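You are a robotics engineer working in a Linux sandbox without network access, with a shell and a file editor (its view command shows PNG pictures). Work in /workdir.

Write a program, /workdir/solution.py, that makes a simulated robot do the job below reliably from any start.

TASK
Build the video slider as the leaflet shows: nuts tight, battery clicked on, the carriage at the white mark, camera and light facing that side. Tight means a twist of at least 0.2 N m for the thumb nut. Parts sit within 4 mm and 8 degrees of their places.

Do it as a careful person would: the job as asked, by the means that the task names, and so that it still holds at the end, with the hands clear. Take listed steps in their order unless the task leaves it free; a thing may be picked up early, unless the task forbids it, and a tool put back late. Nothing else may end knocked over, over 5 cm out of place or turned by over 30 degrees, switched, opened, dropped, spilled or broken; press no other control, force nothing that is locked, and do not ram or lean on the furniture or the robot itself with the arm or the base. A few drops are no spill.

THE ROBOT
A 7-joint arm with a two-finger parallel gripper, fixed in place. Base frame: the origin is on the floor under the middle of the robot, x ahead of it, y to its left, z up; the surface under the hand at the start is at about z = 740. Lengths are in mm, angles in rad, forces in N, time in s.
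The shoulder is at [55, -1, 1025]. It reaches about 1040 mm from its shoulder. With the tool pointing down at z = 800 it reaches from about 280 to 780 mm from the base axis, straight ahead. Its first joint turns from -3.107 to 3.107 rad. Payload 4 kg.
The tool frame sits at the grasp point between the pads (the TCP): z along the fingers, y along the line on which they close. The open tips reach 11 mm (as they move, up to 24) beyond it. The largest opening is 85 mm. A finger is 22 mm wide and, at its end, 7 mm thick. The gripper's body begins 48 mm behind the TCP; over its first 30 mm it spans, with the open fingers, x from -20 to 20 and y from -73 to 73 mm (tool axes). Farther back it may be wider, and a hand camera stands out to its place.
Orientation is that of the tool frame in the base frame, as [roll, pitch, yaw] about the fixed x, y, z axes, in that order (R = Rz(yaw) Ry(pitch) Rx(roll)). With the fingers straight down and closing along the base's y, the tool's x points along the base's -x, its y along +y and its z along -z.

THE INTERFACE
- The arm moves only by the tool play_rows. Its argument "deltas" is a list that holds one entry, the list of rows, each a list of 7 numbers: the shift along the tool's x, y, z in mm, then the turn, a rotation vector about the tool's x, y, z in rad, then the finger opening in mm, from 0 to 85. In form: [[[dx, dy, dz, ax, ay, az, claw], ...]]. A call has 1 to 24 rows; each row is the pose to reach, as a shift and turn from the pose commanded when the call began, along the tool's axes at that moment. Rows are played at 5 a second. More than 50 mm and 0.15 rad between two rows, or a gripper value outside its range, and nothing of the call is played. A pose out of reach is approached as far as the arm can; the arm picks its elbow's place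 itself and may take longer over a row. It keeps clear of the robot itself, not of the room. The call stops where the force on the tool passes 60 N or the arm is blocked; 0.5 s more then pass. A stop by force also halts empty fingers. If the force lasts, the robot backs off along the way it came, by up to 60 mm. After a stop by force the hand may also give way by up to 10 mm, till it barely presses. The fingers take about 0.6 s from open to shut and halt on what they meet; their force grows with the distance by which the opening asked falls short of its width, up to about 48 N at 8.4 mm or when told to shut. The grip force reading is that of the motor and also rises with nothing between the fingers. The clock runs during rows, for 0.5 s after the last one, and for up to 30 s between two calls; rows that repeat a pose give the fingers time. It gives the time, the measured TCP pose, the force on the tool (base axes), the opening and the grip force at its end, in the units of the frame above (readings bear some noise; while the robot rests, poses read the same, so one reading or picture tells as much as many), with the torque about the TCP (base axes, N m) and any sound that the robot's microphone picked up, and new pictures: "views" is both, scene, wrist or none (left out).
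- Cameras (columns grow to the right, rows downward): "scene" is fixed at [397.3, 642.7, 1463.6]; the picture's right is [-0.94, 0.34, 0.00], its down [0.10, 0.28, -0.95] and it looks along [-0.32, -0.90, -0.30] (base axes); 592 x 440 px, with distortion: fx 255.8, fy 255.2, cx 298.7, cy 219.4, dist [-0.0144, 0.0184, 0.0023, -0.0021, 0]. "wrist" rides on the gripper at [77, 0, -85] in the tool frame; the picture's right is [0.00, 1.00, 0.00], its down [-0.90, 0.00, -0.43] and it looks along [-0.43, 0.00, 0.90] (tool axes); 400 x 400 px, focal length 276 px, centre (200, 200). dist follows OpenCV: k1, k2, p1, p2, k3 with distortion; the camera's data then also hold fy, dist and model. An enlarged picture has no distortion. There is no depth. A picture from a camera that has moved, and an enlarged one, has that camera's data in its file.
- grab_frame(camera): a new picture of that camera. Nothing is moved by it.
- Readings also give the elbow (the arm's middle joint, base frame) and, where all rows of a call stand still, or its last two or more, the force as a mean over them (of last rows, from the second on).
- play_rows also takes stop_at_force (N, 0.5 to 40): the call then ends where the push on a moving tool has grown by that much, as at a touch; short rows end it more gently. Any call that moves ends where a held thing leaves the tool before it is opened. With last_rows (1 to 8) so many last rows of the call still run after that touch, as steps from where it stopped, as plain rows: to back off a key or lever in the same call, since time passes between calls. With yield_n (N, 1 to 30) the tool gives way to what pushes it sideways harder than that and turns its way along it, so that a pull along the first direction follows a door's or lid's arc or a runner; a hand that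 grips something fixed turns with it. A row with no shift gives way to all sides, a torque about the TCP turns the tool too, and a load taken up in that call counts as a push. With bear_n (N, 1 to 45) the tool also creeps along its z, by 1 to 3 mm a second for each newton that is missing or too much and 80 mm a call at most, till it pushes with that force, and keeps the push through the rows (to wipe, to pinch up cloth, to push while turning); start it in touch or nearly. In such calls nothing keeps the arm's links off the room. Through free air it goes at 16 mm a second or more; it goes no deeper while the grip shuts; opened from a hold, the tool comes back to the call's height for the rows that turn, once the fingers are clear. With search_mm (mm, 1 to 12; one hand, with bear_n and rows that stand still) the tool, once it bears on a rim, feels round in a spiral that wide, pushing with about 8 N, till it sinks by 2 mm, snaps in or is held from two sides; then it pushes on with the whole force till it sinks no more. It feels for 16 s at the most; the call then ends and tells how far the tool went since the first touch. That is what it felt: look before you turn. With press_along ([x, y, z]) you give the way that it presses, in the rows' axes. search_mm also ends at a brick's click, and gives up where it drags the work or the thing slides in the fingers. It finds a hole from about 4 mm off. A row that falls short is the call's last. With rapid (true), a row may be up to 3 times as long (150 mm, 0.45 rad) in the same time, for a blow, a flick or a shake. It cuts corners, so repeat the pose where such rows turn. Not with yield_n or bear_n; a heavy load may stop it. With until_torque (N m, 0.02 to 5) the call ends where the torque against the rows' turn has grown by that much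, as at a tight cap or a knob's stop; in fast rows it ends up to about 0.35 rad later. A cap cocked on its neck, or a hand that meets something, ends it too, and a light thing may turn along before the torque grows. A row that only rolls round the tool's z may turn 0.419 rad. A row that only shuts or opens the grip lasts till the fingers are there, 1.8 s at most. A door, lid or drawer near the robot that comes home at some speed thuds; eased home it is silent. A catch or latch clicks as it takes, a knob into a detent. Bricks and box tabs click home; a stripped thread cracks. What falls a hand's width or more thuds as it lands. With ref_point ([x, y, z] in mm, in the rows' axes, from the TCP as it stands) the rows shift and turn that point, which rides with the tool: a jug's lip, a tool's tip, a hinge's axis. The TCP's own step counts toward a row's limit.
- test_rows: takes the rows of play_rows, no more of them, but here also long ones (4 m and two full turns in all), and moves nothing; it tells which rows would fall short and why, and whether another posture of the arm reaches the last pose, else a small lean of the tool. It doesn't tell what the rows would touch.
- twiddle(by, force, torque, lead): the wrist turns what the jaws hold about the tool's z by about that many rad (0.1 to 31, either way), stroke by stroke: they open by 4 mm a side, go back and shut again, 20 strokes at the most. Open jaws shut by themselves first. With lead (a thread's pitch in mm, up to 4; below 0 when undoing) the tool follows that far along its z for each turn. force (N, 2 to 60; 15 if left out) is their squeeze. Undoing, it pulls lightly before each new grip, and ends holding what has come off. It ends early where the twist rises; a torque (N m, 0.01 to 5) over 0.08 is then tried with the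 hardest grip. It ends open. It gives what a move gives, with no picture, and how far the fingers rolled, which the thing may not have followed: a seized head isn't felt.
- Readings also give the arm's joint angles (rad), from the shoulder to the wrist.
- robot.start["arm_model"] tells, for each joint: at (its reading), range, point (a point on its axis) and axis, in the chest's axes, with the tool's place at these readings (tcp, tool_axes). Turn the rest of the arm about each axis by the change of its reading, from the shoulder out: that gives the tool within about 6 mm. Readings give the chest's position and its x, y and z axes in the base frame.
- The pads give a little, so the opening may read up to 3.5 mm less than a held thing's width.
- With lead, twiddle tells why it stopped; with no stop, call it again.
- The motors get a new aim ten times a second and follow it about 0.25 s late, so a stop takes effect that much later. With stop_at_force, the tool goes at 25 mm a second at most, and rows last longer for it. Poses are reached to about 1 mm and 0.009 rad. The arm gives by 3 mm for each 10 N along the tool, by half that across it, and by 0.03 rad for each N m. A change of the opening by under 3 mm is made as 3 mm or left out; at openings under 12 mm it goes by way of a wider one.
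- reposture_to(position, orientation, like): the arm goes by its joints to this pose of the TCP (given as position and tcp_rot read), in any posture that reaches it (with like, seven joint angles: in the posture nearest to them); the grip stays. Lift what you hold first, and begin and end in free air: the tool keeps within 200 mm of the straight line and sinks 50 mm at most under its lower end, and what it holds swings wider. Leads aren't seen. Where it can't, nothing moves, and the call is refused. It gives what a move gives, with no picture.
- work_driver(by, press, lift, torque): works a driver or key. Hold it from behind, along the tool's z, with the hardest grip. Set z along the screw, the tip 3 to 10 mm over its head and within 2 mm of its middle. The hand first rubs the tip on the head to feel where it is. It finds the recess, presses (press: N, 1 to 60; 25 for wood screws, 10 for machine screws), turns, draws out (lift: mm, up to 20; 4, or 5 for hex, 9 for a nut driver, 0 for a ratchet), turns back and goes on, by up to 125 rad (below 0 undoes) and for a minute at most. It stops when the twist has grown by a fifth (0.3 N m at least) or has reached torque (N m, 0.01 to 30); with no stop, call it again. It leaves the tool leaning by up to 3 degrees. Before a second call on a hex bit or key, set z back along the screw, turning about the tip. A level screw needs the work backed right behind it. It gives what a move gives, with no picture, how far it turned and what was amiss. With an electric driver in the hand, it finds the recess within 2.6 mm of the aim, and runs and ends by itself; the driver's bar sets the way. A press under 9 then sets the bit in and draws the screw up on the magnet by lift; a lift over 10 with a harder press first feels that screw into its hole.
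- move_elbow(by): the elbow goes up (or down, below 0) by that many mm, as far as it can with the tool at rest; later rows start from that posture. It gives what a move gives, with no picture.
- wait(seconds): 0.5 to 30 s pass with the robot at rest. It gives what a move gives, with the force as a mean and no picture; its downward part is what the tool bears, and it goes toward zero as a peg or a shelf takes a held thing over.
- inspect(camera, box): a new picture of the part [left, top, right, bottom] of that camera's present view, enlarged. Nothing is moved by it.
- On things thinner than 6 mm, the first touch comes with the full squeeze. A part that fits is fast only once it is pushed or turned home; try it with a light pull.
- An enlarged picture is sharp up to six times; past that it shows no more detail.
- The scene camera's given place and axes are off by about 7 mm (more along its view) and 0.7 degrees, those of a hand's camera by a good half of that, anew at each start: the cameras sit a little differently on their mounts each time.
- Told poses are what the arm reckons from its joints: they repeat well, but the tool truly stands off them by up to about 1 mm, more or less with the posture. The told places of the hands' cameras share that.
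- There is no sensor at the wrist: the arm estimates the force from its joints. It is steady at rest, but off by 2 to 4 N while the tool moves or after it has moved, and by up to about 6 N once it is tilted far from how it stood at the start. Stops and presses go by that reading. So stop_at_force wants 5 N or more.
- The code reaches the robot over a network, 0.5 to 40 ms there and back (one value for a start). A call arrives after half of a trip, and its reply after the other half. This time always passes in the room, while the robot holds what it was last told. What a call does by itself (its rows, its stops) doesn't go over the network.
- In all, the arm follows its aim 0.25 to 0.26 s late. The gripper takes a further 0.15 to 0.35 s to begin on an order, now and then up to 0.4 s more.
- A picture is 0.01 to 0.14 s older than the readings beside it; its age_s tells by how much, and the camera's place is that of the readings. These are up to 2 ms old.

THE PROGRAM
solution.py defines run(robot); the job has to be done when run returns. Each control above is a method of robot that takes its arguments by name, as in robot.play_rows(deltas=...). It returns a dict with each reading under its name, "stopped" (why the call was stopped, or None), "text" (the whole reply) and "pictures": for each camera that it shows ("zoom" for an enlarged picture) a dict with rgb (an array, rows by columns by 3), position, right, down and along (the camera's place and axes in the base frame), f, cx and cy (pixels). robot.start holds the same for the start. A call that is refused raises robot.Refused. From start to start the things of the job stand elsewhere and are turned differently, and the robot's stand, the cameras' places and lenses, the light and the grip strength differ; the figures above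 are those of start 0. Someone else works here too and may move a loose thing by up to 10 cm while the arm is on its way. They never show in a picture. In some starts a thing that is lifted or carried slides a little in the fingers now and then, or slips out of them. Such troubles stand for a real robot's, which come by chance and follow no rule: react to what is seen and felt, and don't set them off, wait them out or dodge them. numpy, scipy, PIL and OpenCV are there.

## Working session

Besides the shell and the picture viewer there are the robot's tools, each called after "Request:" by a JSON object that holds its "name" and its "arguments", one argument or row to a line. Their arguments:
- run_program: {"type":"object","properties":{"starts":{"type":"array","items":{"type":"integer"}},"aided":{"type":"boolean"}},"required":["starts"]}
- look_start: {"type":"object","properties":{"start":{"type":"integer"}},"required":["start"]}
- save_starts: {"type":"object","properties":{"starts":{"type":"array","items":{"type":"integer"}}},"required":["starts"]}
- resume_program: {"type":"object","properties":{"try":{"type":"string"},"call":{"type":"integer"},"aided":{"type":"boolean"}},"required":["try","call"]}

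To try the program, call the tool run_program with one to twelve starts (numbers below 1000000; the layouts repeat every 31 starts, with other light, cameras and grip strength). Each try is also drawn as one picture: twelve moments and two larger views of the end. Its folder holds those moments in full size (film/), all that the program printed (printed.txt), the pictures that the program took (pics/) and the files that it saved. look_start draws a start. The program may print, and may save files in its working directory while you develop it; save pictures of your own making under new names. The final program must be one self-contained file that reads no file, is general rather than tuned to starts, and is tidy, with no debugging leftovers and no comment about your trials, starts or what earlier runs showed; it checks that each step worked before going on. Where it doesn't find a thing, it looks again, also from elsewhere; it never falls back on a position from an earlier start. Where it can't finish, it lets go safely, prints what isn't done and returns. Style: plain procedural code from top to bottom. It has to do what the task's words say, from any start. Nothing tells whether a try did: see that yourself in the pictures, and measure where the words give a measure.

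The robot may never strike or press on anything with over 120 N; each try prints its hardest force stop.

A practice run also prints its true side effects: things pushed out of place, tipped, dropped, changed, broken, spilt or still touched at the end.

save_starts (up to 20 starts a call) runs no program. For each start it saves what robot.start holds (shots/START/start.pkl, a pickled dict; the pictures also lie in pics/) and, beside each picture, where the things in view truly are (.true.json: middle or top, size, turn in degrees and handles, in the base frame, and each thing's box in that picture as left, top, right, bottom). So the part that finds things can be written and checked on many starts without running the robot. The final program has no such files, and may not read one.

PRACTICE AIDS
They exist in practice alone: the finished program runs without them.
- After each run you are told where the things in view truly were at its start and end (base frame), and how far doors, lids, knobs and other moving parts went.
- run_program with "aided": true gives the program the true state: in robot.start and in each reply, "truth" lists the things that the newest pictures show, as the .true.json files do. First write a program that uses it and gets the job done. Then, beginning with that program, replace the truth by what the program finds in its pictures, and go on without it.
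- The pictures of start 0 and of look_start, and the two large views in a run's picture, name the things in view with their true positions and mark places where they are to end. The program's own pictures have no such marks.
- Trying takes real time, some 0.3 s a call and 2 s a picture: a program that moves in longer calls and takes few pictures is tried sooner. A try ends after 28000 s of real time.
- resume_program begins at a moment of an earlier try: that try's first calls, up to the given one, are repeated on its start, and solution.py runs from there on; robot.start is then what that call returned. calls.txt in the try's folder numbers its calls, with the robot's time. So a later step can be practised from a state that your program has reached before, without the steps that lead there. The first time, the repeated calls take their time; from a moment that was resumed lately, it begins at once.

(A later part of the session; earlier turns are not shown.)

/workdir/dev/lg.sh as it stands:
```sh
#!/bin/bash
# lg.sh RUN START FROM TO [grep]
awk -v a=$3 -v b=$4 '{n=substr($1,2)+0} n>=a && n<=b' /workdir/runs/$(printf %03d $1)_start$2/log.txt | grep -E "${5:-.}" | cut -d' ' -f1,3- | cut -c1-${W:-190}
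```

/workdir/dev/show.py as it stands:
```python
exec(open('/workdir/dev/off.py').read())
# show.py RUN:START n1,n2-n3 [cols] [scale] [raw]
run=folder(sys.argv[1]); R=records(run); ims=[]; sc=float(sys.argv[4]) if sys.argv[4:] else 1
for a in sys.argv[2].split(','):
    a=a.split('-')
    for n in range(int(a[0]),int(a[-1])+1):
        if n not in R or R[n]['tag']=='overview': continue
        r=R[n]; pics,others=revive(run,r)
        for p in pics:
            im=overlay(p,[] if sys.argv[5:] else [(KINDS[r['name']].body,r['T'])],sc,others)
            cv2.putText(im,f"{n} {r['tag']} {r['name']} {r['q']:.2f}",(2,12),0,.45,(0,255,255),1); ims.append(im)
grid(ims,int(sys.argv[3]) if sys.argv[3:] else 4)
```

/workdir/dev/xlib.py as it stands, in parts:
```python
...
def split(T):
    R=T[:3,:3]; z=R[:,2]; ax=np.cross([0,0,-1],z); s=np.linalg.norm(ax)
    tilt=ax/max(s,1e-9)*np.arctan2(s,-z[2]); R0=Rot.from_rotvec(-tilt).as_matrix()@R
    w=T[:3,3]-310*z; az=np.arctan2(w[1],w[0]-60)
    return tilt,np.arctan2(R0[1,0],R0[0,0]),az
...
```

View /workdir/start0/pics/000_scene.png

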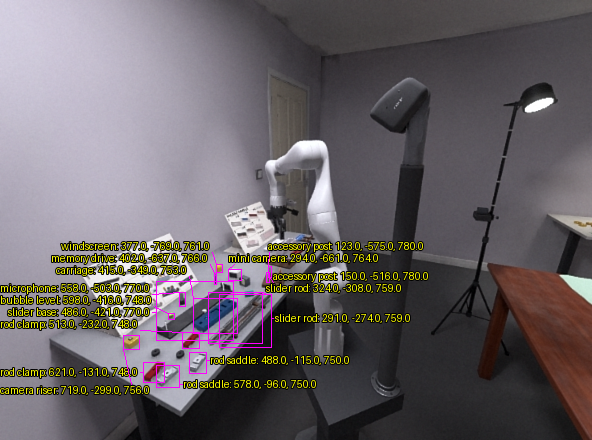

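```bash
cd /workdir && python3 dev/sum.py 17 | cut -c1-260; dev/lg.sh 17 5 647 680
```

```text
017_start4 The slider is built. | #838 1958s ===== end real 2351 cpu 120
  #212 front rod: fit31 examine rod 0.62
  #304 right nut: fit53 seated nut 0.08 | fit54 seated nut 0.08 | fit55 seated nut 0.46 | fit56 seated nut 0.32
  #383 left nut: twists 0.09 (0.00 0.05 -0.22 0.13 0.28 0.30 0.44 0.29 0.20 0.17 0.34 0.08 -0.21 0.04)
  #678 battery: #718 'snap'}
  #719 filter: 11 taps #748 TROUBLE the filter does not sit in its place
017_start5 Not done: microphone, battery, filter, windscreen. | #727 1707s ===== end real 1985 cpu 140
  #109 right saddle: #117 TROUBLE the saddle is no longer where it was | fit14 examine saddle 0.12 | fit17 hold SLID saddle 0.63 [0 -0.2 -0.1] -3 | 0.65 [0 -0.5 -0.2] 0 | 0.61 [0.6 -0.7 -0.9] -5 | true [-0.3 0.5 0.1]
  #511 drive: 3 taps 
  #594 camera: fit103 hold SLID camera 0.63 [0.1 -0.1 -0] 0 | 0.66 [-0 -0.4 0] 0 | 0.51 [0.3 -0.6 -0.2] -3 | true [-0.4 0.6 0.1]
  #647 microphone: staged | #663 TROUBLE the microphone cannot be gripped | staged | #679 TROUBLE the microphone cannot be gripped | staged | #695 TROUBLE the microphone cannot be gripped | staged | #711 TROUBLE the microphone cannot be gripped | staged | #727
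017_start6 The slider is built. | #911 2177s ===== end real 2454 cpu 146
  #108 right saddle: fit14 hold SLID saddle 0.49 [-0.2 0 -0.2] 0 | 0.44 [0 0.5 -0.6] 0 | 0.49 [0 0.8 -0.7] 6 | true [2.1 -0.1 -0.9]
  #135 left saddle: fit21 hold SLID saddle 0.52 [0.1 0 0.1] 1 | 0.50 [0 0.5 0.2] 0 | 0.63 [-0.8 0.9 1.4] 5 | true [0.6 -0.4 0.9] | fit24 hold SLID saddle 0.74 [0.5 0.1 0.4] 0 | 0.76 [-0 0.1 1.4] 0 | 0.62 [-0.5 0.1 2] 1 | true [1 -0.6 2.2]
  #172 back rod: fit26 examine rod 0.61 | #188 TROUBLE the rod is no longer where it was | fit28 examine rod 0.61
  #227 front rod: #243 TROUBLE the rod is no longer where it was | #260 TROUBLE the rod is no longer where it was | #277 TROUBLE the rod is no longer where it was
  #372 right nut: fit54 examine nut 0.63 | fit56 hold SLID nut 0.51 [-0.1 0.4 -0.1] 0 | 0.42 [-0 0.6 0] 0 | 0.54 [-0.7 0.9 1] 27 | true  | twists 0.01 (0.00 0.22 0.27 0.30 0.19 0.03 0.04 0.06 0.22 0.38 0.28 0.16 0.18 -0.01)
  #433 left nut: fit63 hold SLID nut 0.49 [0 0.2 -0] -1 | 0.41 [-0 0.4 -0.1] 0 | 0.49 [-1 0.9 1.2] 26 | true 
  #490 carriage: fit71 hold SLID carriage 0.51 [-0.3 0.2 -0.1] -3 | 0.57 [-0 0.4 -0.8] 1 | 0.54 [-0.2 0.8 -0.6] 7 | true [1.7 -0.3 -0.3]
  #523 level: staged | #550 TROUBLE no free way was found | staged | fit78 hold SLID level 0.31 [0 0.1 0] 0 | 0.75 [0.7 0.3 1.2] 0 | 0.53 [1.3 0.4 -0.9] -87 | true [1.6 0.1 2.1] | fit81 hold SLID level 0.48 [-0 0.3 -0] 0 | 0.53 [-0 0.7 0] 0 | 0.59 [-1.8 1 2.7]
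  #596 riser: fit87 hold SLID riser 0.60 [-0.5 0.1 -0.1] -1 | 0.51 [0 0.5 -0.6] 0 | 0.67 [-1 0.9 0.3] 28 | true [0.3 -0 0.2]
  #625 drive: 3 taps fit98 hold SLID drive 0.68 [-0 0.1 -0] -2 | 0.73 [-0 0.4 -0] -1 | 0.66 [-0.8 0.6 0.9] 7 | true [1.6 0.7 1]
  #666 left post: 6 taps 
  #734 camera: fit123 seated camera 0.58
  #782 microphone: 3 taps 
  #814 battery: 2 taps #853 'snap'}
  #854 filter: 2 taps 
017_start7 The slider is built. | #1062 2334s ===== end real 2576 cpu 161
  #266 front rod: fit42 examine rod 0.59
  #357 right nut: staged | #373 TROUBLE the nut cannot be gripped | staged | #389 TROUBLE the nut cannot be gripped | staged | #406 TROUBLE the nut cannot be gripped | staged
  #661 left post: 10 taps 
  #722 right post: 3 taps 
  #806 microphone: staged | #834 TROUBLE the arm fell short of its aim | staged
  #881 battery: #915 'snap'}
  #916 filter: 5 taps #946 TROUBLE the filter does not sit in its place | #976 TROUBLE the filter does not sit in its place | #1006 TROUBLE the filter does not sit in its place
017_start8 The slider is built. | #773 1865s ===== end real 2082 cpu 106
  #467 riser: staged
  #677 battery: #716 'snap'}
017_start9 The slider is built. | #768 1838s ===== end real 2078 cpu 109
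  #206 front rod: fit31 examine rod 0.66
  #464 riser: staged
  #673 battery: #713 'snap'}
  #714 filter: fit132 seated filter 0.64
#647 fit111 seated light q 0.93 [447 -543.4 837.8] [0.24 0.25 -0.03] [1 -6 -2] 
#647 ===== microphone real 1862 cpu 100
#651 fit112 examine microphone q 0.91 [573.6 -526.4 740.1] (0.91) [0.67 1.58 -0.01]
#651 plan microphone none
#663 spot [422.8 -367.45 740] 80.00
#663 spot [518.8 -239.45 740] 81.51
#663 spot [398.8 -391.45 740] 81.59
#663 plan microphone none
#663 plan microphone none
#663 TROUBLE the microphone cannot be gripped
#667 fit113 examine microphone q 0.90 [573.6 -526.4 740.2] (0.90) [0.61 1.65 0.14]
#667 plan microphone none
#679 spot [422.8 -367.45 740] 80.79
#679 spot [518.8 -239.45 740] 81.51
#679 spot [398.8 -391.45 740] 81.59
#679 plan microphone none
#679 plan microphone none
#679 TROUBLE the microphone cannot be gripped
```

```bash
cd /workdir && ls runs/017_start5/film; grep -n "examine microphone" runs/017_start5/log.txt | head
```

```text
00_0s.png
01_42s.png
02_89s.png
03_142s.png
04_247s.png
05_346s.png
06_538s.png
07_796s.png
08_1021s.png
09_1210s.png
10_1495s.png
11_1719s.png
260:#651 1600s fit112 examine microphone q 0.91 [573.6 -526.4 740.1] (0.91) [0.67 1.58 -0.01]
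268:#667 1624s fit113 examine microphone q 0.90 [573.6 -526.4 740.2] (0.90) [0.61 1.65 0.14]
276:#683 1648s fit114 examine microphone q 0.88 [573.7 -526.6 740.2] (0.88) [0.71 1.37 0.14]
284:#699 1672s fit115 examine microphone q 0.90 [573.7 -526.5 739.9] (0.90) [0.74 1.56 -0.19]
292:#715 1696s fit116 examine microphone q 0.90 [573.6 -526.6 740.2] (0.90) [0.69 1.41 0.1]
```

```bash
cd /workdir && OMP_NUM_THREADS=1 python3 dev/show.py 17:5 112-113 4 1 raw; cp tmp/a.png tmp/b.png; python3 - <<'E'
import glob,cv2,numpy as np
fs=sorted(glob.glob('/workdir/runs/017_start5/pics/*wrist.png'),key=lambda f:int(f.split('/')[-1].split('_')[0]))
print([f.split('/')[-1] for f in fs])
ims=[cv2.imread(f) for f in fs[7:13]]
cv2.imwrite('/workdir/tmp/a.png',np.vstack([np.hstack(ims[:3]),np.hstack(ims[3:6])]))
E
```

```text
['000_wrist.png', '002_wrist.png', '022_wrist.png', '026_wrist.png', '031_wrist.png', '035_wrist.png', '040_wrist.png', '044_wrist.png', '049_wrist.png', '053_wrist.png', '058_wrist.png', '062_wrist.png', '067_wrist.png', '071_wrist.png', '076_wrist.png', '080_wrist.png', '085_wrist.png', '148_wrist.png', '152_wrist.png', '156_wrist.png', '711_wrist.png', '715_wrist.png', '719_wrist.png', '727_wrist.png', '731_wrist.png', '735_wrist.png', '743_wrist.png', '747_wrist.png', '752_wrist.png', '760_wrist.png', '764_wrist.png', '768_wrist.png', '776_wrist.png', '780_wrist.png', '784_wrist.png']
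```

View /workdir/tmp/a.png

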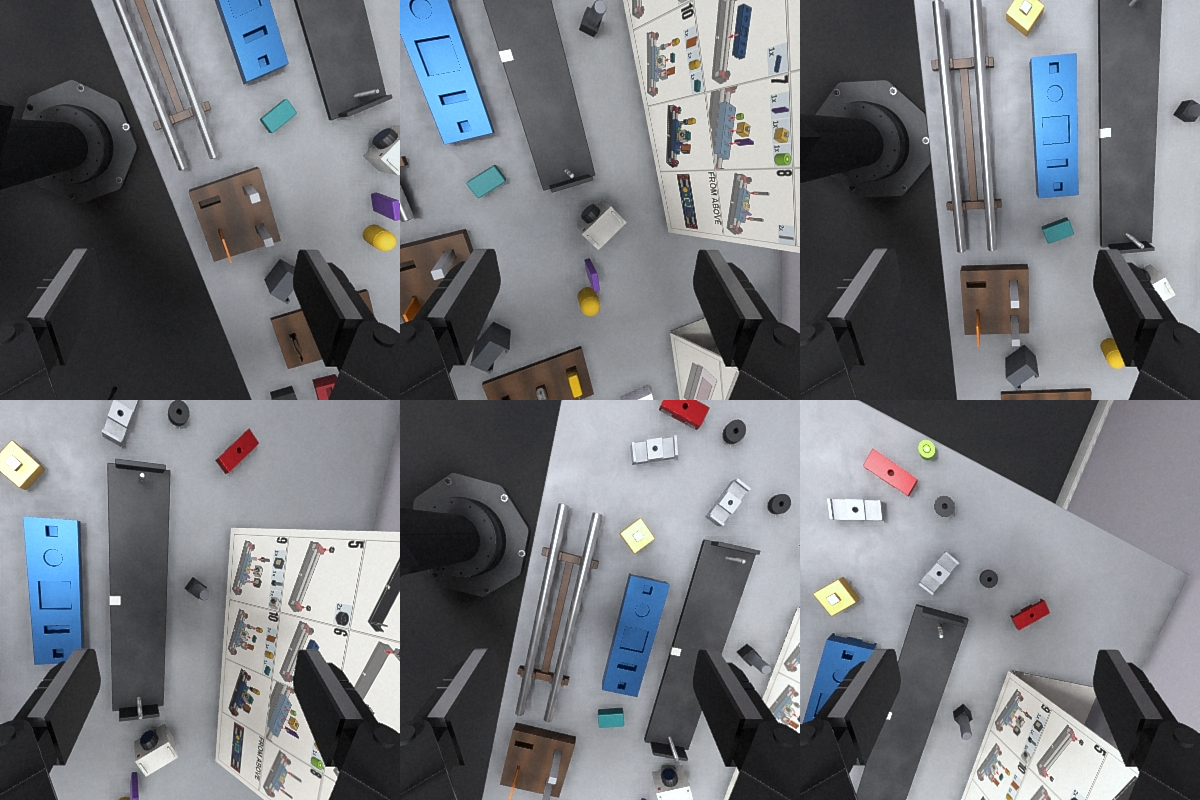

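View /workdir/tmp/b.png

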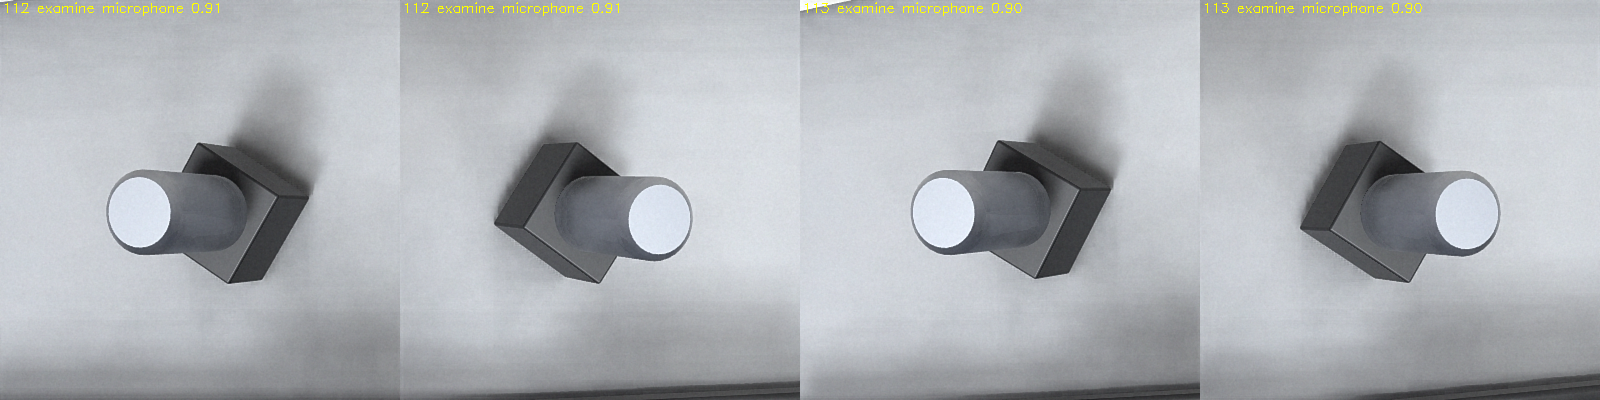

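```bash
cd /workdir && dev/lg.sh 17 7 357 445 | grep -v "spot \["; echo; dev/lg.sh 17 7 661 721; echo; dev/lg.sh 17 7 806 880 | grep -v "spot \["
```

```text
#357 fit57 seated clamp q 0.91 [621.9 -362.2 772.6] [-0.08 0.32 -1.02] [-1 -1 3] [-0.08 -1.24 -0.68]
#357 ===== right nut real 663 cpu 98
#361 fit58 examine nut q 0.89 [829.5 -472.8 739.2] (0.89) 
#361 plan nut none
#373 plan nut none
#373 plan nut none
#373 TROUBLE the nut cannot be gripped
#377 fit59 examine nut q 0.88 [829.4 -473 738.9] (0.88) 
#377 plan nut none
#389 plan nut none
#389 plan nut none
#389 TROUBLE the nut cannot be gripped
#394 fit60 examine nut q 0.90 [829.2 -473.2 739.1] (0.90) 
#394 plan nut none
#406 plan nut none
#406 plan nut none
#406 TROUBLE the nut cannot be gripped
#411 fit61 examine nut q 0.86 [830 -472.9 739.7] (0.86) 
#411 plan nut none
#423 plan nut cost 4.27 width 26 spare 15 tcp [-15.93 0 25.93] tilt 0.79 0.79 roll -1.05 -2.39 stretch 690 676
#426 fit62 refit nut q 0.84 [829.6 -473.2 739.8] 1.00 [-0.02 -0.53 0.1] 
#428 grip nut opening 26.90 width 26
#429 fit63 hold firm nut 0.92 [0.4 0.2 0.1] -1 | 0.79 [1.5 0.2 -1.4] 0 | 0.70 [0.9 0.2 0] 60 | true 
#433 fit64 hold firm nut 0.86 [0.1 0 -0.1] 1 | 0.70 [0.5 0 -0.5] 1 | 0.60 [0.8 0 -0.2] 71 | true 
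#443 fit65 examine nut q 0.91 [590.8 -192.2 739] (0.91) 
#443 plan nut cost 0.02 width 26 spare 15 tcp [-0 0 27.52] tilt 0.00 0.00 roll -0.59 -0.52 stretch 567 685

#661 fit103 seated drive q 0.97 [476.7 -507.9 783.8] [0.05 0.41 -0.15] [-0 -4 15] [0.72 0.17 -0.23]
#661 ===== left post real 1756 cpu 131
#665 fit104 examine post q 0.96 [207.2 -546.5 744.8] (0.96 0.95) [1.14 -0.67 -0.24]
#665 plan post cost 0.00 width 12 spare 15 tcp [-0 0 68] tilt 0.01 0.00 roll 2.09 1.49 stretch 576 669
#669 fit105 refit post q 0.98 [207.2 -546.2 744.8] 0.79 [-0.24 -0.2 0.01] [1.16 -0.34 -0.22]
#671 grip post opening 12.00 width 12
#672 fit106 hold firm post 0.97 [0.1 0.1 0.1] 0 | 0.84 [-0 0.1 0.2] 0 | 0.70 [-0.5 0.1 0.9] 33 | true [-0.6 -1 -0.2]
#675 fit107 hold firm post 0.98 [-0.1 0 0] -8 | 0.76 [0 0 -1.5] 1 | 0.61 [0.7 0 -2.2] -4 | true [-0.5 -0.9 -0.1]
#675 fit108 host carriage q 0.56 [508.3 -473.8 774] 0.29 [-0.31 0.84 0] [-0.71 1.16 -0.32]
#676 above [0.11 -1 17.72] [0 -4 -0] F (-2.10 -2.80 -1.40) op 12.00 
#677 landed [0.12 -0.71 15.13] [0 -4 -0] F (-2.30 -3.30 5.90) op 12.00 
#679 fit109 hold firm post 0.96 [0 -0 -0] -1 | 0.81 [-0 -0 -0] -1 | 0.65 [1.1 0 -1.2] -12 | true [-0.6 -0.7 -0.4]
#680 above [-0.04 -0.51 17.45] [0 -5 0] F (0.20 -4.00 -2.20) op 12.00 
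#681 landed [-0.16 -0.58 15.14] [0 2 0] F (-0.20 -2.60 4.80) op 12.00 
#683 fit110 hold firm post 0.96 [0 -0 -0] 0 | 0.81 [0 0 -0] 0 | 0.67 [0.2 0 -0.7] 22 | true [-0.4 -0.7 -0.7]
#684 above [-0.16 0.02 18.27] [-0 3 0] F (0.70 -3.70 -3.80) op 12.00 
#685 landed [-0.16 0.02 15.37] [-0 1 0] F (-0.90 -2.80 3.20) op 12.00 
#687 fit111 hold firm post 1.00 [0 -0 -0] 0 | 0.85 [0 0 -0.1] 0 | 0.68 [1.1 0 -1.2] -10 | true [-0.5 -0.4 -0.7]
#688 above [-0.02 0.02 18.12] [-0 4 0] F (-1.10 -3.00 -2.20) op 12.00 
#689 landed [-0.31 -0.12 15.42] [-0 2 0] F (-2.10 -2.10 4.60) op 12.00 
#691 fit112 hold firm post 1.00 [0 -0 -0] -1 | 0.85 [0 0 -0.7] 2 | 0.70 [0.9 0 -1.7] -3 | true [-0.2 -0.6 -0.7]
#692 above [-0.44 0.02 17.82] [-0 3 0] F (-0.30 -2.90 -1.70) op 12.00 
#693 landed [-0.23 -0.05 15.32] [-0 1 0] F (-1.20 -2.90 5.10) op 12.00 
#695 fit113 hold firm post 1.00 [0 0 -0] 0 | 0.85 [0 0 -0] 0 | 0.68 [1.2 0 -1.2] -11 | true [-0.2 -0.2 0.1]
#696 above [0.11 -0.45 18.06] [-2 -6 1] F (0.30 -2.90 -2.70) op 12.00 
#697 landed [-0.43 -0.1 15.65] [-0 1 1] F (-1.80 -3.20 5.50) op 12.00 
#699 fit114 hold firm post 0.99 [0 0 -0] -1 | 0.84 [0 0 0] 0 | 0.68 [1.1 0 -1.2] -11 | true [-0.6 -0.3 -0.6]
#700 above [-0.11 -0.39 18.06] [-2 2 1] F (-0.90 -4.60 -2.50) op 12.00 
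#701 landed [-0.38 0.6 15.26] [2 2 2] F (-2.10 -3.90 3.80) op 12.00 
#703 fit115 hold firm post 1.00 [0 0 -0] -1 | 0.84 [0 0 -1.1] 2 | 0.69 [0.7 0 -1.8] 2 | true [-0.4 -0.4 0.3]
#704 above [0.23 0.27 17.88] [-2 1 1] F (0.40 -3.40 -1.20) op 12.00 
#705 landed [-0.06 -0.15 15.58] [-0 -1 1] F (0.00 -2.70 4.10) op 12.00 
#707 fit116 hold firm post 1.00 [0 0 -0] 0 | 0.85 [0 0 -0.8] 2 | 0.70 [1 0 -1.8] -3 | true [-0.7 -0.6 -0.7]
#708 above [-0.35 -0.43 18.31] [-2 2 1] F (0.10 -2.60 -2.70) op 12.00 
#709 landed [-0.57 0.06 15.51] [-0 -0 1] F (-1.30 -3.40 5.10) op 12.00 
#711 fit117 hold firm post 1.00 [0 0 -0] 0 | 0.85 [0 0 -0] 0 | 0.68 [1.1 0 -1.2] -10 | true [-0.6 -0.2 -0.5]
#712 above [-0.4 -0.15 18.04] [-2 2 1] F (-0.60 -1.90 -1.10) op 12.00 
#713 landed [-0.4 0.41 10.84] [6 -0 3] F (-1.30 -2.50 -0.50) op 12.00 
#714 pushed [-0.53 0.27 -0.46] [6 -0 1] F (0.40 -1.70 3.00) op 12.00 
#715 pushed [-0.53 0.27 -0.46] [6 -0 1] F (0.40 -1.70 3.00) op 12.00 

#806 fit138 seated light q 0.97 [453 -531.9 837.6] [0.12 -0.25 -0.12] [-2 -3 2] 
#806 ===== microphone real 2009 cpu 141
#810 fit139 examine microphone q 0.91 [369.5 -838.2 740.2] (0.91) [0.61 -0.23 0.14]
#810 plan microphone none
#822 plan microphone cost 2.15 width 16 spare 15 tcp [7.03 0 51.03] tilt 0.79 0.79 roll 2.14 0.51 stretch 687 682
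#827 fit140 refit microphone q 0.85 [368.9 -837.3 740.1] 1.00 [0.93 0.65 -0.16] [-0.02 0.72 -0.02]
#829 grip microphone opening 16.10 width 16
#830 fit141 hold firm microphone 0.82 [-0.1 0 0.1] -3 | 0.70 [-0.1 0 -0.1] -1 | 0.54 [-0.3 0.1 0.4] -1 | true [-0.5 -0.4 0.5]
#834 TROUBLE the arm fell short of its aim
#851 fit142 hold firm microphone 0.80 [-0 0 0.1] -2 | 0.68 [-0 0 -0] 0 | 0.55 [-0.4 0 0.5] 15 | true [-1.3 -0 0.1]
#859 fit143 examine microphone q 0.89 [521.3 -204.6 739.8] (0.89) [0.34 0.41 -0.32]
#859 plan microphone cost 0.00 width 16 spare 15 tcp [-0 0 53.95] tilt 0.00 0.00 roll -0.78 1.49 stretch 511 679
#863 fit144 refit microphone q 0.90 [520.9 -205.1 739.7] 1.00 [-0.31 0.6 -0.03] [-0.12 -0.12 -0.35]
#865 grip microphone opening 16.10 width 16
#866 fit145 hold firm microphone 0.87 [0.1 0.2 0.1] 2 | 0.71 [0 0.2 0.3] 2 | 0.56 [0.3 0.2 -0.1] 0 | true [0.1 -0.2 -0.2]
#870 fit146 hold firm microphone 0.90 [0 0 0] 0 | 0.75 [0 0 0] 0 | 0.60 [0 0 0] 0 | true [-0.2 -0.3 -0.1]
#870 fit147 host post q 0.99 [565.7 -417.9 783.8] 0.55 [0.87 -0.45 0] [0.65 0.04 -0.15]
#871 above [-0.08 -0.71 18.23] [-3 4 2] F (-1.30 -3.80 -0.80) op 16.10 
#872 landed [-0.28 -0.07 10.83] [-3 4 2] F (-2.20 -3.10 0.70) op 16.10 
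#873 pushed [0.2 0.39 -1.07] [-1 2 2] F (-0.50 -3.10 3.40) op 16.10 
#874 pushed [0.13 0.46 -1.07] [-1 2 2] F (-0.50 -3.10 3.20) op 16.10 
```

```bash
cd /workdir && python3 - <<'E'
import glob,cv2,numpy as np
fs=sorted(glob.glob('/workdir/runs/017_start7/pics/*wrist.png'),key=lambda f:int(f.split('/')[-1].split('_')[0]))
ims=[cv2.imread(f) for f in fs[7:13]]
cv2.imwrite('/workdir/tmp/a.png',np.vstack([np.hstack(ims[:3]),np.hstack(ims[3:6])]))
E
```

```text
(no output)
```

View /workdir/tmp/a.png

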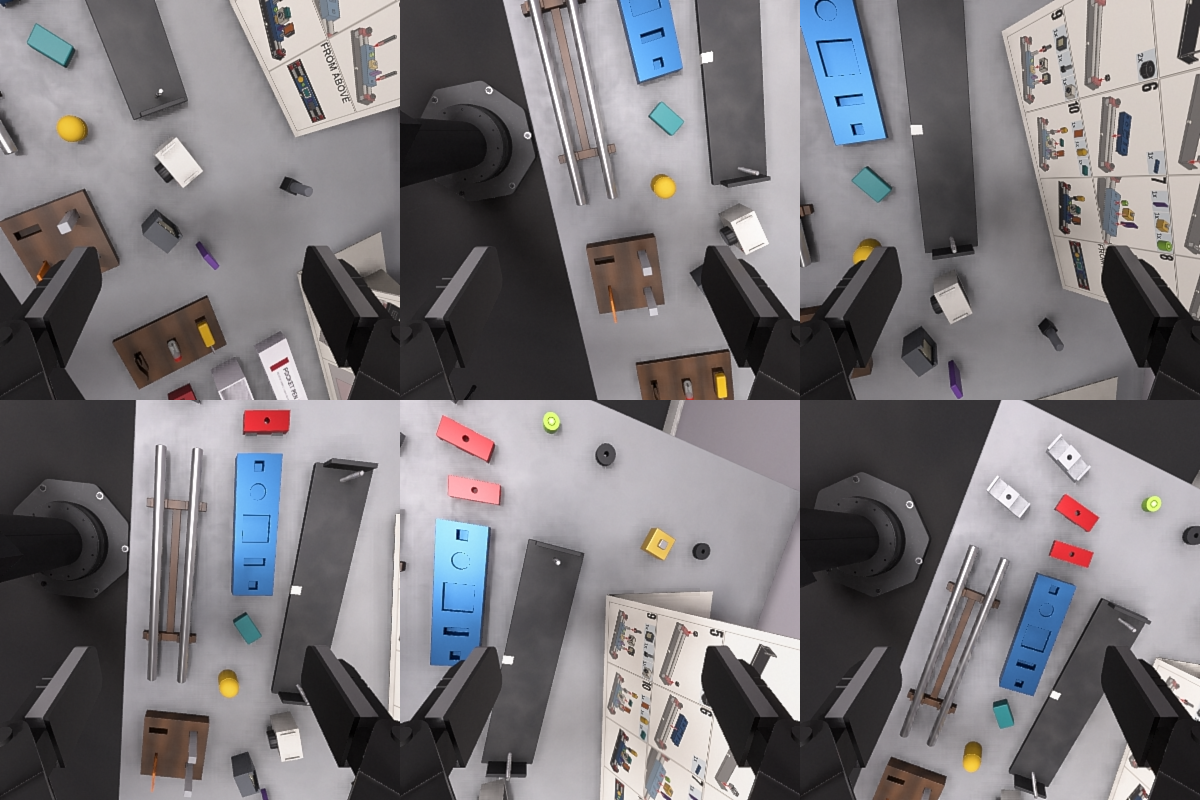

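```bash
cd /workdir && OMP_NUM_THREADS=1 python3 dev/show.py 17:7 107-108 2 2; dev/lg.sh 17 7 716 760; dev/lg.sh 17 7 916 1062
```

```text
#722 fit118 seated post q 0.98 [565.5 -418 783.6] [-0.35 -0.15 -0.4] [5 1 7] [0.37 0.09 -0.42]
#722 ===== right post real 1854 cpu 135
#726 fit119 examine post q 0.94 [160.6 -592.1 744.8] (0.94 0.94) [0.56 -0.04 -0.21]
#726 plan post cost 0.00 width 12 spare 15 tcp [-0 0 68] tilt 0.00 0.00 roll -0.96 1.73 stretch 608 677
#730 fit120 refit post q 0.99 [159.4 -592.5 744.7] 0.79 [-1.08 0.49 -0.04] [-0.58 -0.43 -0.26]
#732 grip post opening 12.00 width 12
#733 fit121 hold firm post 0.74 [-0.1 0 -0.1] 1 | 0.66 [0 0 -0.3] 0 | 0.37 [1.5 0.2 -1.3] 58 | true [-0.7 -0.2 -0.4]
#737 fit122 hold firm post 0.93 [-0 0 -0] -2 | 0.78 [0 0 -0.1] -1 | 0.62 [1.2 0 -1.3] -13 | true [-0.3 -0.7 -0.2]
#737 fit123 host carriage q 0.59 [510.2 -475.4 774] 0.28 [0.77 0.08 0.01] [1.18 -0.42 -0.31]
#738 above [-0.03 0.47 17.97] [-1 2 -4] F (-1.20 -3.90 0.00) op 12.00 
#739 landed [-0.04 0.4 15.57] [0 0 3] F (-1.40 -3.30 6.30) op 12.00 
#741 fit124 hold firm post 0.97 [0 0 0] -3 | 0.82 [-0 0 0.1] -1 | 0.65 [1.4 0.1 -1.4] -16 | true [-0.8 -0.3 -0.6]
#742 above [-0.26 0.03 18.04] [-0 -1 5] F (-0.90 -3.70 -3.30) op 12.00 
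#743 landed [-0.12 0.25 15.54] [1 -1 5] F (-1.20 -2.20 4.00) op 12.00 
#745 fit125 hold firm post 0.98 [0 0 -0] -1 | 0.83 [0 0 -0] 0 | 0.63 [0.3 0.1 -0.2] 17 | true [-0.6 -0.8 -0.6]
#746 above [0.59 0.08 18.16] [-0 -1 5] F (-0.40 -2.40 -2.60) op 12.00 
#747 landed [0.53 -0.27 10.86] [-0 -1 -4] F (-1.10 -2.30 -0.50) op 12.00 
#748 pushed [0.25 -0.19 -0.44] [1 -3 -5] F (-2.40 -3.50 3.40) op 12.00 
#749 pushed [0.18 -0.12 -0.44] [1 -3 -5] F (-2.30 -3.50 3.30) op 12.00 
#756 fit126 seated post q 0.97 [454.2 -531.5 783.4] [-1.34 0.48 -0.41] [8 13 -36] [0.66 0.3 -0.64]
#756 ===== camera real 1914 cpu 138
#760 fit127 examine camera q 0.83 [328.9 -646 740.3] (0.83) [0.16 -0.21 0.05]
#760 plan camera cost 0.81 width 58 spare 15 tcp [0 0 45.14] tilt 0.00 0.00 roll 0.73 0.04 stretch 703 670
#916 ===== filter real 2211 cpu 148
#920 fit155 examine filter q 0.96 [119 -549.6 748.3] (0.96) 
#920 plan filter cost 0.01 width 3.20 spare 15 tcp [-0 0 63.87] tilt 0.03 0.00 roll -0.92 1.74 stretch 572 675
#924 fit156 refit filter q 1.00 [118.3 -549.6 748.3] 0.92 [-0.58 0.54 -0.04] 
#926 grip filter opening 2.90 width 3.20
#927 fit157 hold firm filter 1.00 [0 0 0] 0 | 0.85 [-0 0 0.1] 0 | 0.70 [-0.4 0 0.4] 4 | true 
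#931 fit158 hold firm filter 0.96 [0.1 -0.1 0.1] 0 | 0.81 [-0 -0.1 0.2] 0 | 0.70 [0.7 -0.1 -0.9] 32 | true 
#931 fit159 host light q 0.90 [453.2 -531.7 837.6] 0.86 [0.18 0.11 -0.01] 
#932 above [0.45 0.49 37.56] [0 -2 -2] F (-1.30 -2.30 -1.50) op 2.90 
#933 landed [0.02 0.22 34.36] [0 -2 -3] F (-1.80 -1.30 2.70) op 2.90 
#934 pushed [0.47 0.5 3.86] [4 -2 -3] F (-2.50 -1.20 8.90) op 2.90 
#935 pushed [0.6 0.5 3.66] [4 -4 -3] F (-2.60 -1.20 8.70) op 2.90 
#942 fit160 seated filter q 0.94 [442.4 -520.2 848.6] [-0.77 -0.23 2.92] [-24 -4 12] 
#946 fit161 seated filter q 0.81 [442 -520.6 850.8] [-0.21 -0.3 5.18] [-28 7 17] 
#946 TROUBLE the filter does not sit in its place
#950 fit162 examine filter q 0.96 [441.6 -521.1 848.4] (0.96) 
#950 plan filter cost 0.01 width 3.20 spare 15 tcp [-0 0 63.87] tilt 0.04 0.00 roll -1.42 1.74 stretch 683 675
#954 fit163 refit filter q 0.99 [441 -521 848.4] 0.79 [-0.26 0.47 -0.04] 
#956 grip filter opening 2.90 width 3.20
#957 fit164 hold firm filter 0.91 [-0 -0.1 0] 0 | 0.82 [0 -0.1 -1] 0 | 0.09 [4.6 0.1 -7] 132 | true 
#961 fit165 hold firm filter 0.92 [0 0 0] 0 | 0.78 [0 0 -0.9] 0 | 0.70 [2.2 0.1 -2.9] -14 | true 
#961 fit166 host light q 0.89 [452.9 -531.7 837.6] 0.90 [-0.05 -0.17 -0.02] 
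#962 above [-0.41 0.25 38.54] [-0 -0 -1] F (-2.30 -4.10 0.40) op 2.90 
#963 landed [0.29 -0.18 34.24] [-0 -0 -1] F (-2.90 -2.60 3.60) op 2.90 
#964 pushed [-0.1 0.8 4.14] [6 -0 -2] F (-1.90 -1.10 7.90) op 2.90 
#965 pushed [-0.17 0.73 3.94] [6 -0 -2] F (-1.90 -1.10 7.90) op 2.90 
#972 fit167 seated filter q 0.93 [442.3 -520.5 849.8] [-0.66 -0.15 4.13] [-20 -10 6] 
#976 fit168 seated filter q 0.80 [441.8 -520.9 851] [-0.09 -0.2 5.33] [-23 -1 9] 
#976 TROUBLE the filter does not sit in its place
#980 fit169 examine filter q 0.94 [441.4 -521.6 850.6] (0.94) 
#980 plan filter cost 0.01 width 3.20 spare 15 tcp [-0 0 63.87] tilt 0.05 0.00 roll -1.43 1.74 stretch 682 675
#984 fit170 refit filter q 0.97 [441.1 -521.1 850.6] 0.81 [0.14 0.54 -0.01] 
#986 grip filter opening 2.90 width 3.20
#987 fit171 hold firm filter 0.91 [-0.1 -0.1 -0] 0 | 0.79 [0 -0.1 -0.4] 0 | 0.16 [3.2 0.1 -5.5] 181 | true 
#991 fit172 hold firm filter 0.94 [-0 0 -0] -1 | 0.79 [0 0 -0.3] 0 | 0.70 [1.8 0.1 -2.1] 6 | true 
#991 fit173 host light q 0.89 [453.2 -532.1 837.6] 0.90 [0.47 -0.37 -0.01] 
#992 above [-0.05 -0.36 38.57] [-3 -1 -0] F (-0.20 -2.00 0.80) op 2.90 
#993 landed [0.17 0.12 33.97] [-1 -1 -0] F (-2.00 -2.00 4.70) op 2.90 
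#994 pushed [-0.1 0.07 3.87] [1 -2 1] F (-2.70 -1.50 9.40) op 2.90 
#995 pushed [0.04 0.07 3.67] [1 -2 1] F (-2.70 -1.50 9.30) op 2.90 
#1002 fit174 seated filter q 0.93 [442.8 -519.9 848.3] [-1.37 -0.21 2.69] [-20 -3 6] 
#1006 fit175 seated filter q 0.82 [442.2 -520.6 851.7] [-0.53 -0.12 6.11] [-22 3 11] 
#1006 TROUBLE the filter does not sit in its place
#1010 fit176 examine filter q 0.97 [442 -520.3 852.1] (0.97) 
#1010 plan filter cost 0.01 width 3.20 spare 15 tcp [-0 0 63.87] tilt 0.03 0.00 roll -1.40 1.74 stretch 685 675
#1014 fit177 refit filter q 0.98 [441.2 -520.8 852.1] 0.80 [-0.92 0.23 -0.04] 
#1016 grip filter opening 2.90 width 3.20
#1017 fit178 hold firm filter 0.92 [-0 -0 0] 0 | 0.82 [0 -0 0.8] 0 | 0.66 [-0.8 -0 1.6] -2 | true 
#1021 fit179 hold firm filter 0.92 [0 0 0] 0 | 0.81 [0 0 0.8] 0 | 0.68 [0.9 0 -0.4] 30 | true 
#1021 fit180 host light q 0.89 [452.9 -531.4 837.6] 0.90 [0.09 0.18 -0.01] 
#1022 above [0.36 0.06 38.65] [2 -2 -4] F (-2.00 -3.00 -2.50) op 2.90 
#1023 landed [0.07 -0.19 34.95] [-4 -3 3] F (-1.60 -1.80 3.20) op 2.90 
#1025 fit181 hold firm filter 0.92 [0 0 0] 0 | 0.85 [0 0 0.8] 0 | 0.70 [1.4 0 -0.9] 27 | true 
#1026 above [0.04 0.25 38.43] [-6 -1 5] F (-1.10 -3.20 -2.30) op 2.90 
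#1027 landed [0.69 -0.07 34.43] [0 2 -3] F (-1.80 -3.20 2.20) op 2.90 
#1028 pushed [0.79 0.76 3.73] [5 2 -3] F (-2.70 -1.30 9.30) op 2.90 
#1029 pushed [0.79 0.64 3.63] [3 2 -3] F (-2.70 -1.30 9.30) op 2.90 
#1036 fit182 seated filter q 0.95 [442.1 -520.9 847.2] [-0.11 -0.03 1.62] [-14 -8 16] 
#1036 ===== windscreen real 2523 cpu 158
#1040 fit183 examine windscreen q 0.98 [312.1 -508 740.1] (0.98) [0.14 0.06 1.17]
#1040 plan windscreen cost 0.03 width 32 spare 15 tcp [-0 0 33.06] tilt 0.00 0.00 roll -0.77 1.48 stretch 570 682
#1044 fit184 refit windscreen q 0.97 [311.4 -508.6 740] 1.00 [-0.87 0.53 -0.13] [-0.63 -0.63 1.04]
#1046 grip windscreen opening 31.20 width 32
#1047 fit185 hold firm windscreen 0.89 [0 0.2 0.3] -15 | 0.60 [-0 0.2 0.5] -1 | 0.59 [-0.1 0.2 0.4] -25 | true [-0.5 -0.1 -0]
#1051 fit186 hold firm windscreen 0.95 [-0.1 0.1 0.1] -6 | 0.80 [-0 0.1 0.1] -1 | 0.65 [-0.1 0.1 0.1] -8 | true [-0.2 -0.6 0.2]
#1051 fit187 host microphone q 0.84 [566 -418.7 838] 0.72 [0.53 -0.6 -0] [0.93 -0.71 -0.14]
#1052 above [0.18 0.12 32.64] [-1 2 -2] F (-0.40 -2.40 -1.20) op 31.20 
#1053 landed [-0.44 0.33 25.83] [-1 2 -2] F (0.20 -1.50 -1.30) op 31.20 
#1054 pushed [0.5 0.68 -0.66] [1 -0 -2] F (0.10 -3.00 2.60) op 31.20 
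#1055 pushed [0.5 0.68 -0.66] [1 -0 -2] F (0.00 -3.00 2.50) op 31.20 
#1062 fit188 seated windscreen q 0.97 [565.7 -419.1 867.8] [0.28 0.37 0.24] [2 -12 -0] [0.8 0.07 0.84]
#1062 ===== end real 2576 cpu 161
```

View /workdir/tmp/a.png

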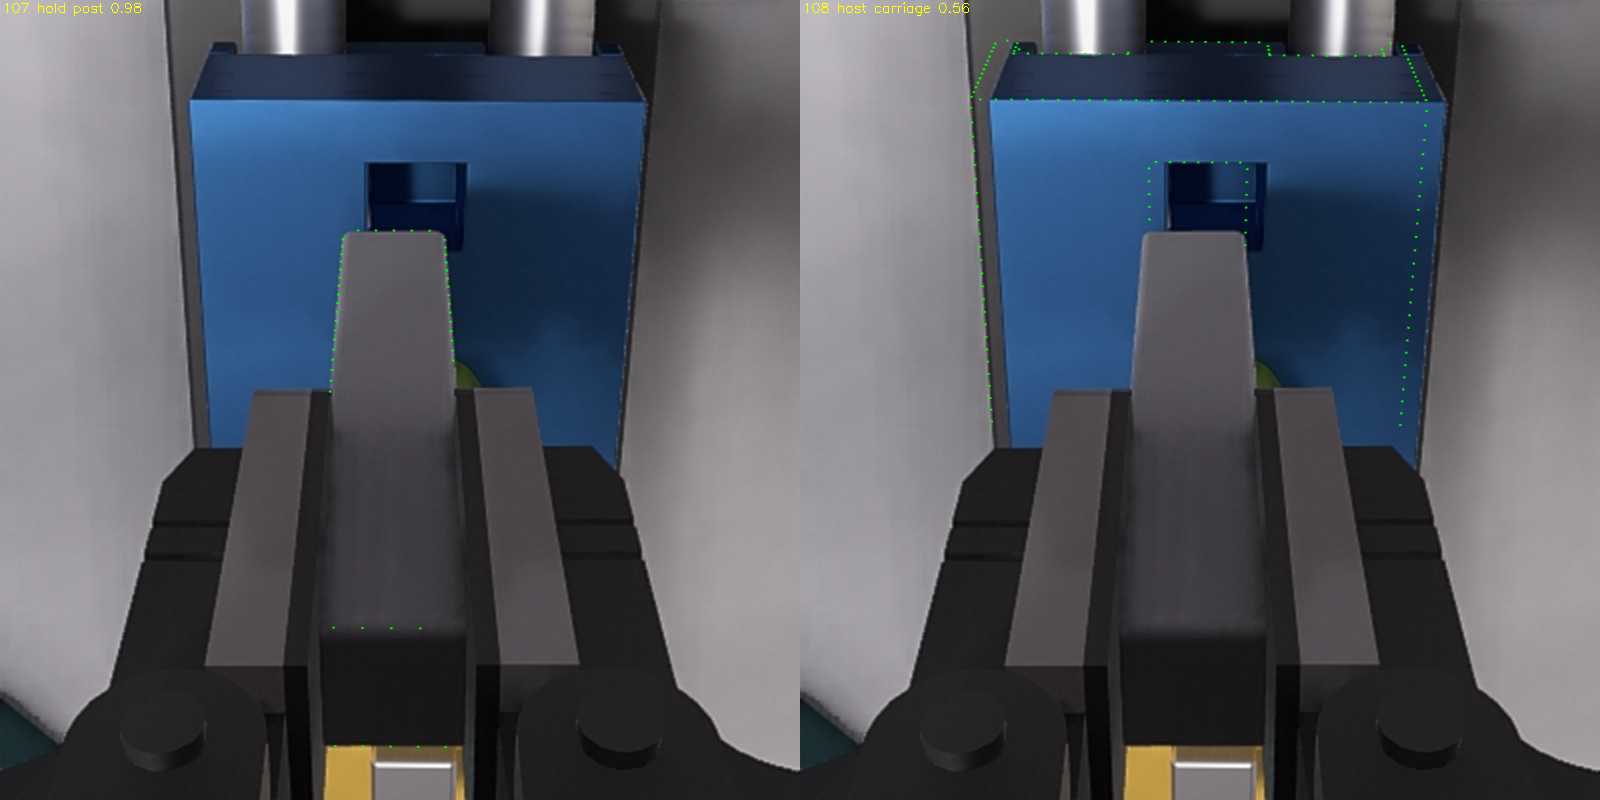

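```bash
cd /workdir; for s in 4 6 8 9; do echo "== $s"; awk '/===== filter/{p=1} /===== windscreen/{p=0} p' runs/017_start$s/log.txt | grep -E "examine|pushed|seated|grip" | cut -d' ' -f1,3- | cut -c1-150; done; OMP_NUM_THREADS=1 python3 dev/show.py 17:7 155,158,159,160,161 4 1
```

```text
== 4
#723 fit126 examine filter q 0.95 [92.9 -570 747.6] (0.95) 
#728 grip filter opening 2.70 width 3.20
#736 pushed [0.95 0.73 4.76] [4 -4 -2] F (-3.30 -0.70 9.80) op 2.70 
#737 pushed [0.82 0.73 4.56] [4 -2 -2] F (-3.30 -0.70 9.80) op 2.70 
#744 fit131 seated filter q 0.96 [478.8 -543.1 849.9] [0.35 -0.3 4.25] [-25 -13 10] 
#748 fit132 seated filter q 0.82 [479.2 -542.9 851.3] [-0.03 -0.09 5.62] [-21 4 16] 
#752 fit133 examine filter q 0.95 [480.4 -540.6 852.9] (0.95) 
#757 grip filter opening 2.70 width 3.20
#800 pushed [-1.28 0.06 0.6] [4 3 -2] F (-1.60 -0.20 6.10) op 2.70 
#801 pushed [-1.2 0.13 0.5] [4 3 -2] F (-1.60 -0.20 6.10) op 2.70 
#808 fit147 seated filter q 0.94 [480.2 -543.3 842.3] [-0.46 0.69 -3.36] [-1 -5 -1] 
#812 fit148 seated filter q 0.81 [479.7 -544.1 844.8] [0.46 0.62 -0.77] [-1 3 1] 
== 6
#858 fit145 examine filter q 0.94 [16.3 -472.5 748.6] (0.94) 
#864 grip filter opening 2.80 width 3.20
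#876 pushed [-0.23 -0.4 3.6] [-6 0 -6] F (-3.70 1.40 11.00) op 2.80 
#877 pushed [-0.3 -0.33 3.5] [-6 0 -6] F (-3.60 1.40 10.90) op 2.80 
#884 fit151 seated filter q 0.96 [312.2 -536.6 848.8] [0.63 -0.1 2.48] [-21 -15 6] 
== 8
#721 fit126 examine filter q 0.96 [92.6 -571.3 749] (0.96) 
#727 grip filter opening 2.90 width 3.20
#735 pushed [0.32 0.67 3.1] [3 -1 -2] F (-0.50 -1.20 8.70) op 2.90 
#736 pushed [0.39 0.74 3] [3 -1 -2] F (-0.70 -1.40 8.40) op 2.90 
#743 fit131 seated filter q 0.90 [406.8 -556.4 848.9] [0.47 -0.19 3.36] [-20 -12 -7] 
#747 fit132 seated filter q 0.90 [406.1 -556.9 844.1] [1.19 -0.16 -1.47] [-20 3 -2] 
== 9
#718 fit126 examine filter q 0.95 [156.9 -466.6 748.7] (0.95) 
#723 grip filter opening 3.00 width 3.20
#730 pushed [-0 -0.94 2.32] [-0 0 2] F (-2.40 1.30 8.20) op 3.00 
#731 pushed [-0 -0.94 2.32] [-0 0 2] F (-2.40 1.20 8.20) op 3.00 
#738 fit131 seated filter q 0.92 [451.2 -460.7 848.5] [0.28 -0.09 3.03] [-21 -7 -1] 
#742 fit132 seated filter q 0.64 [451.5 -460 846.3] [-0.44 -0.31 0.88] [-27 10 1] 
```

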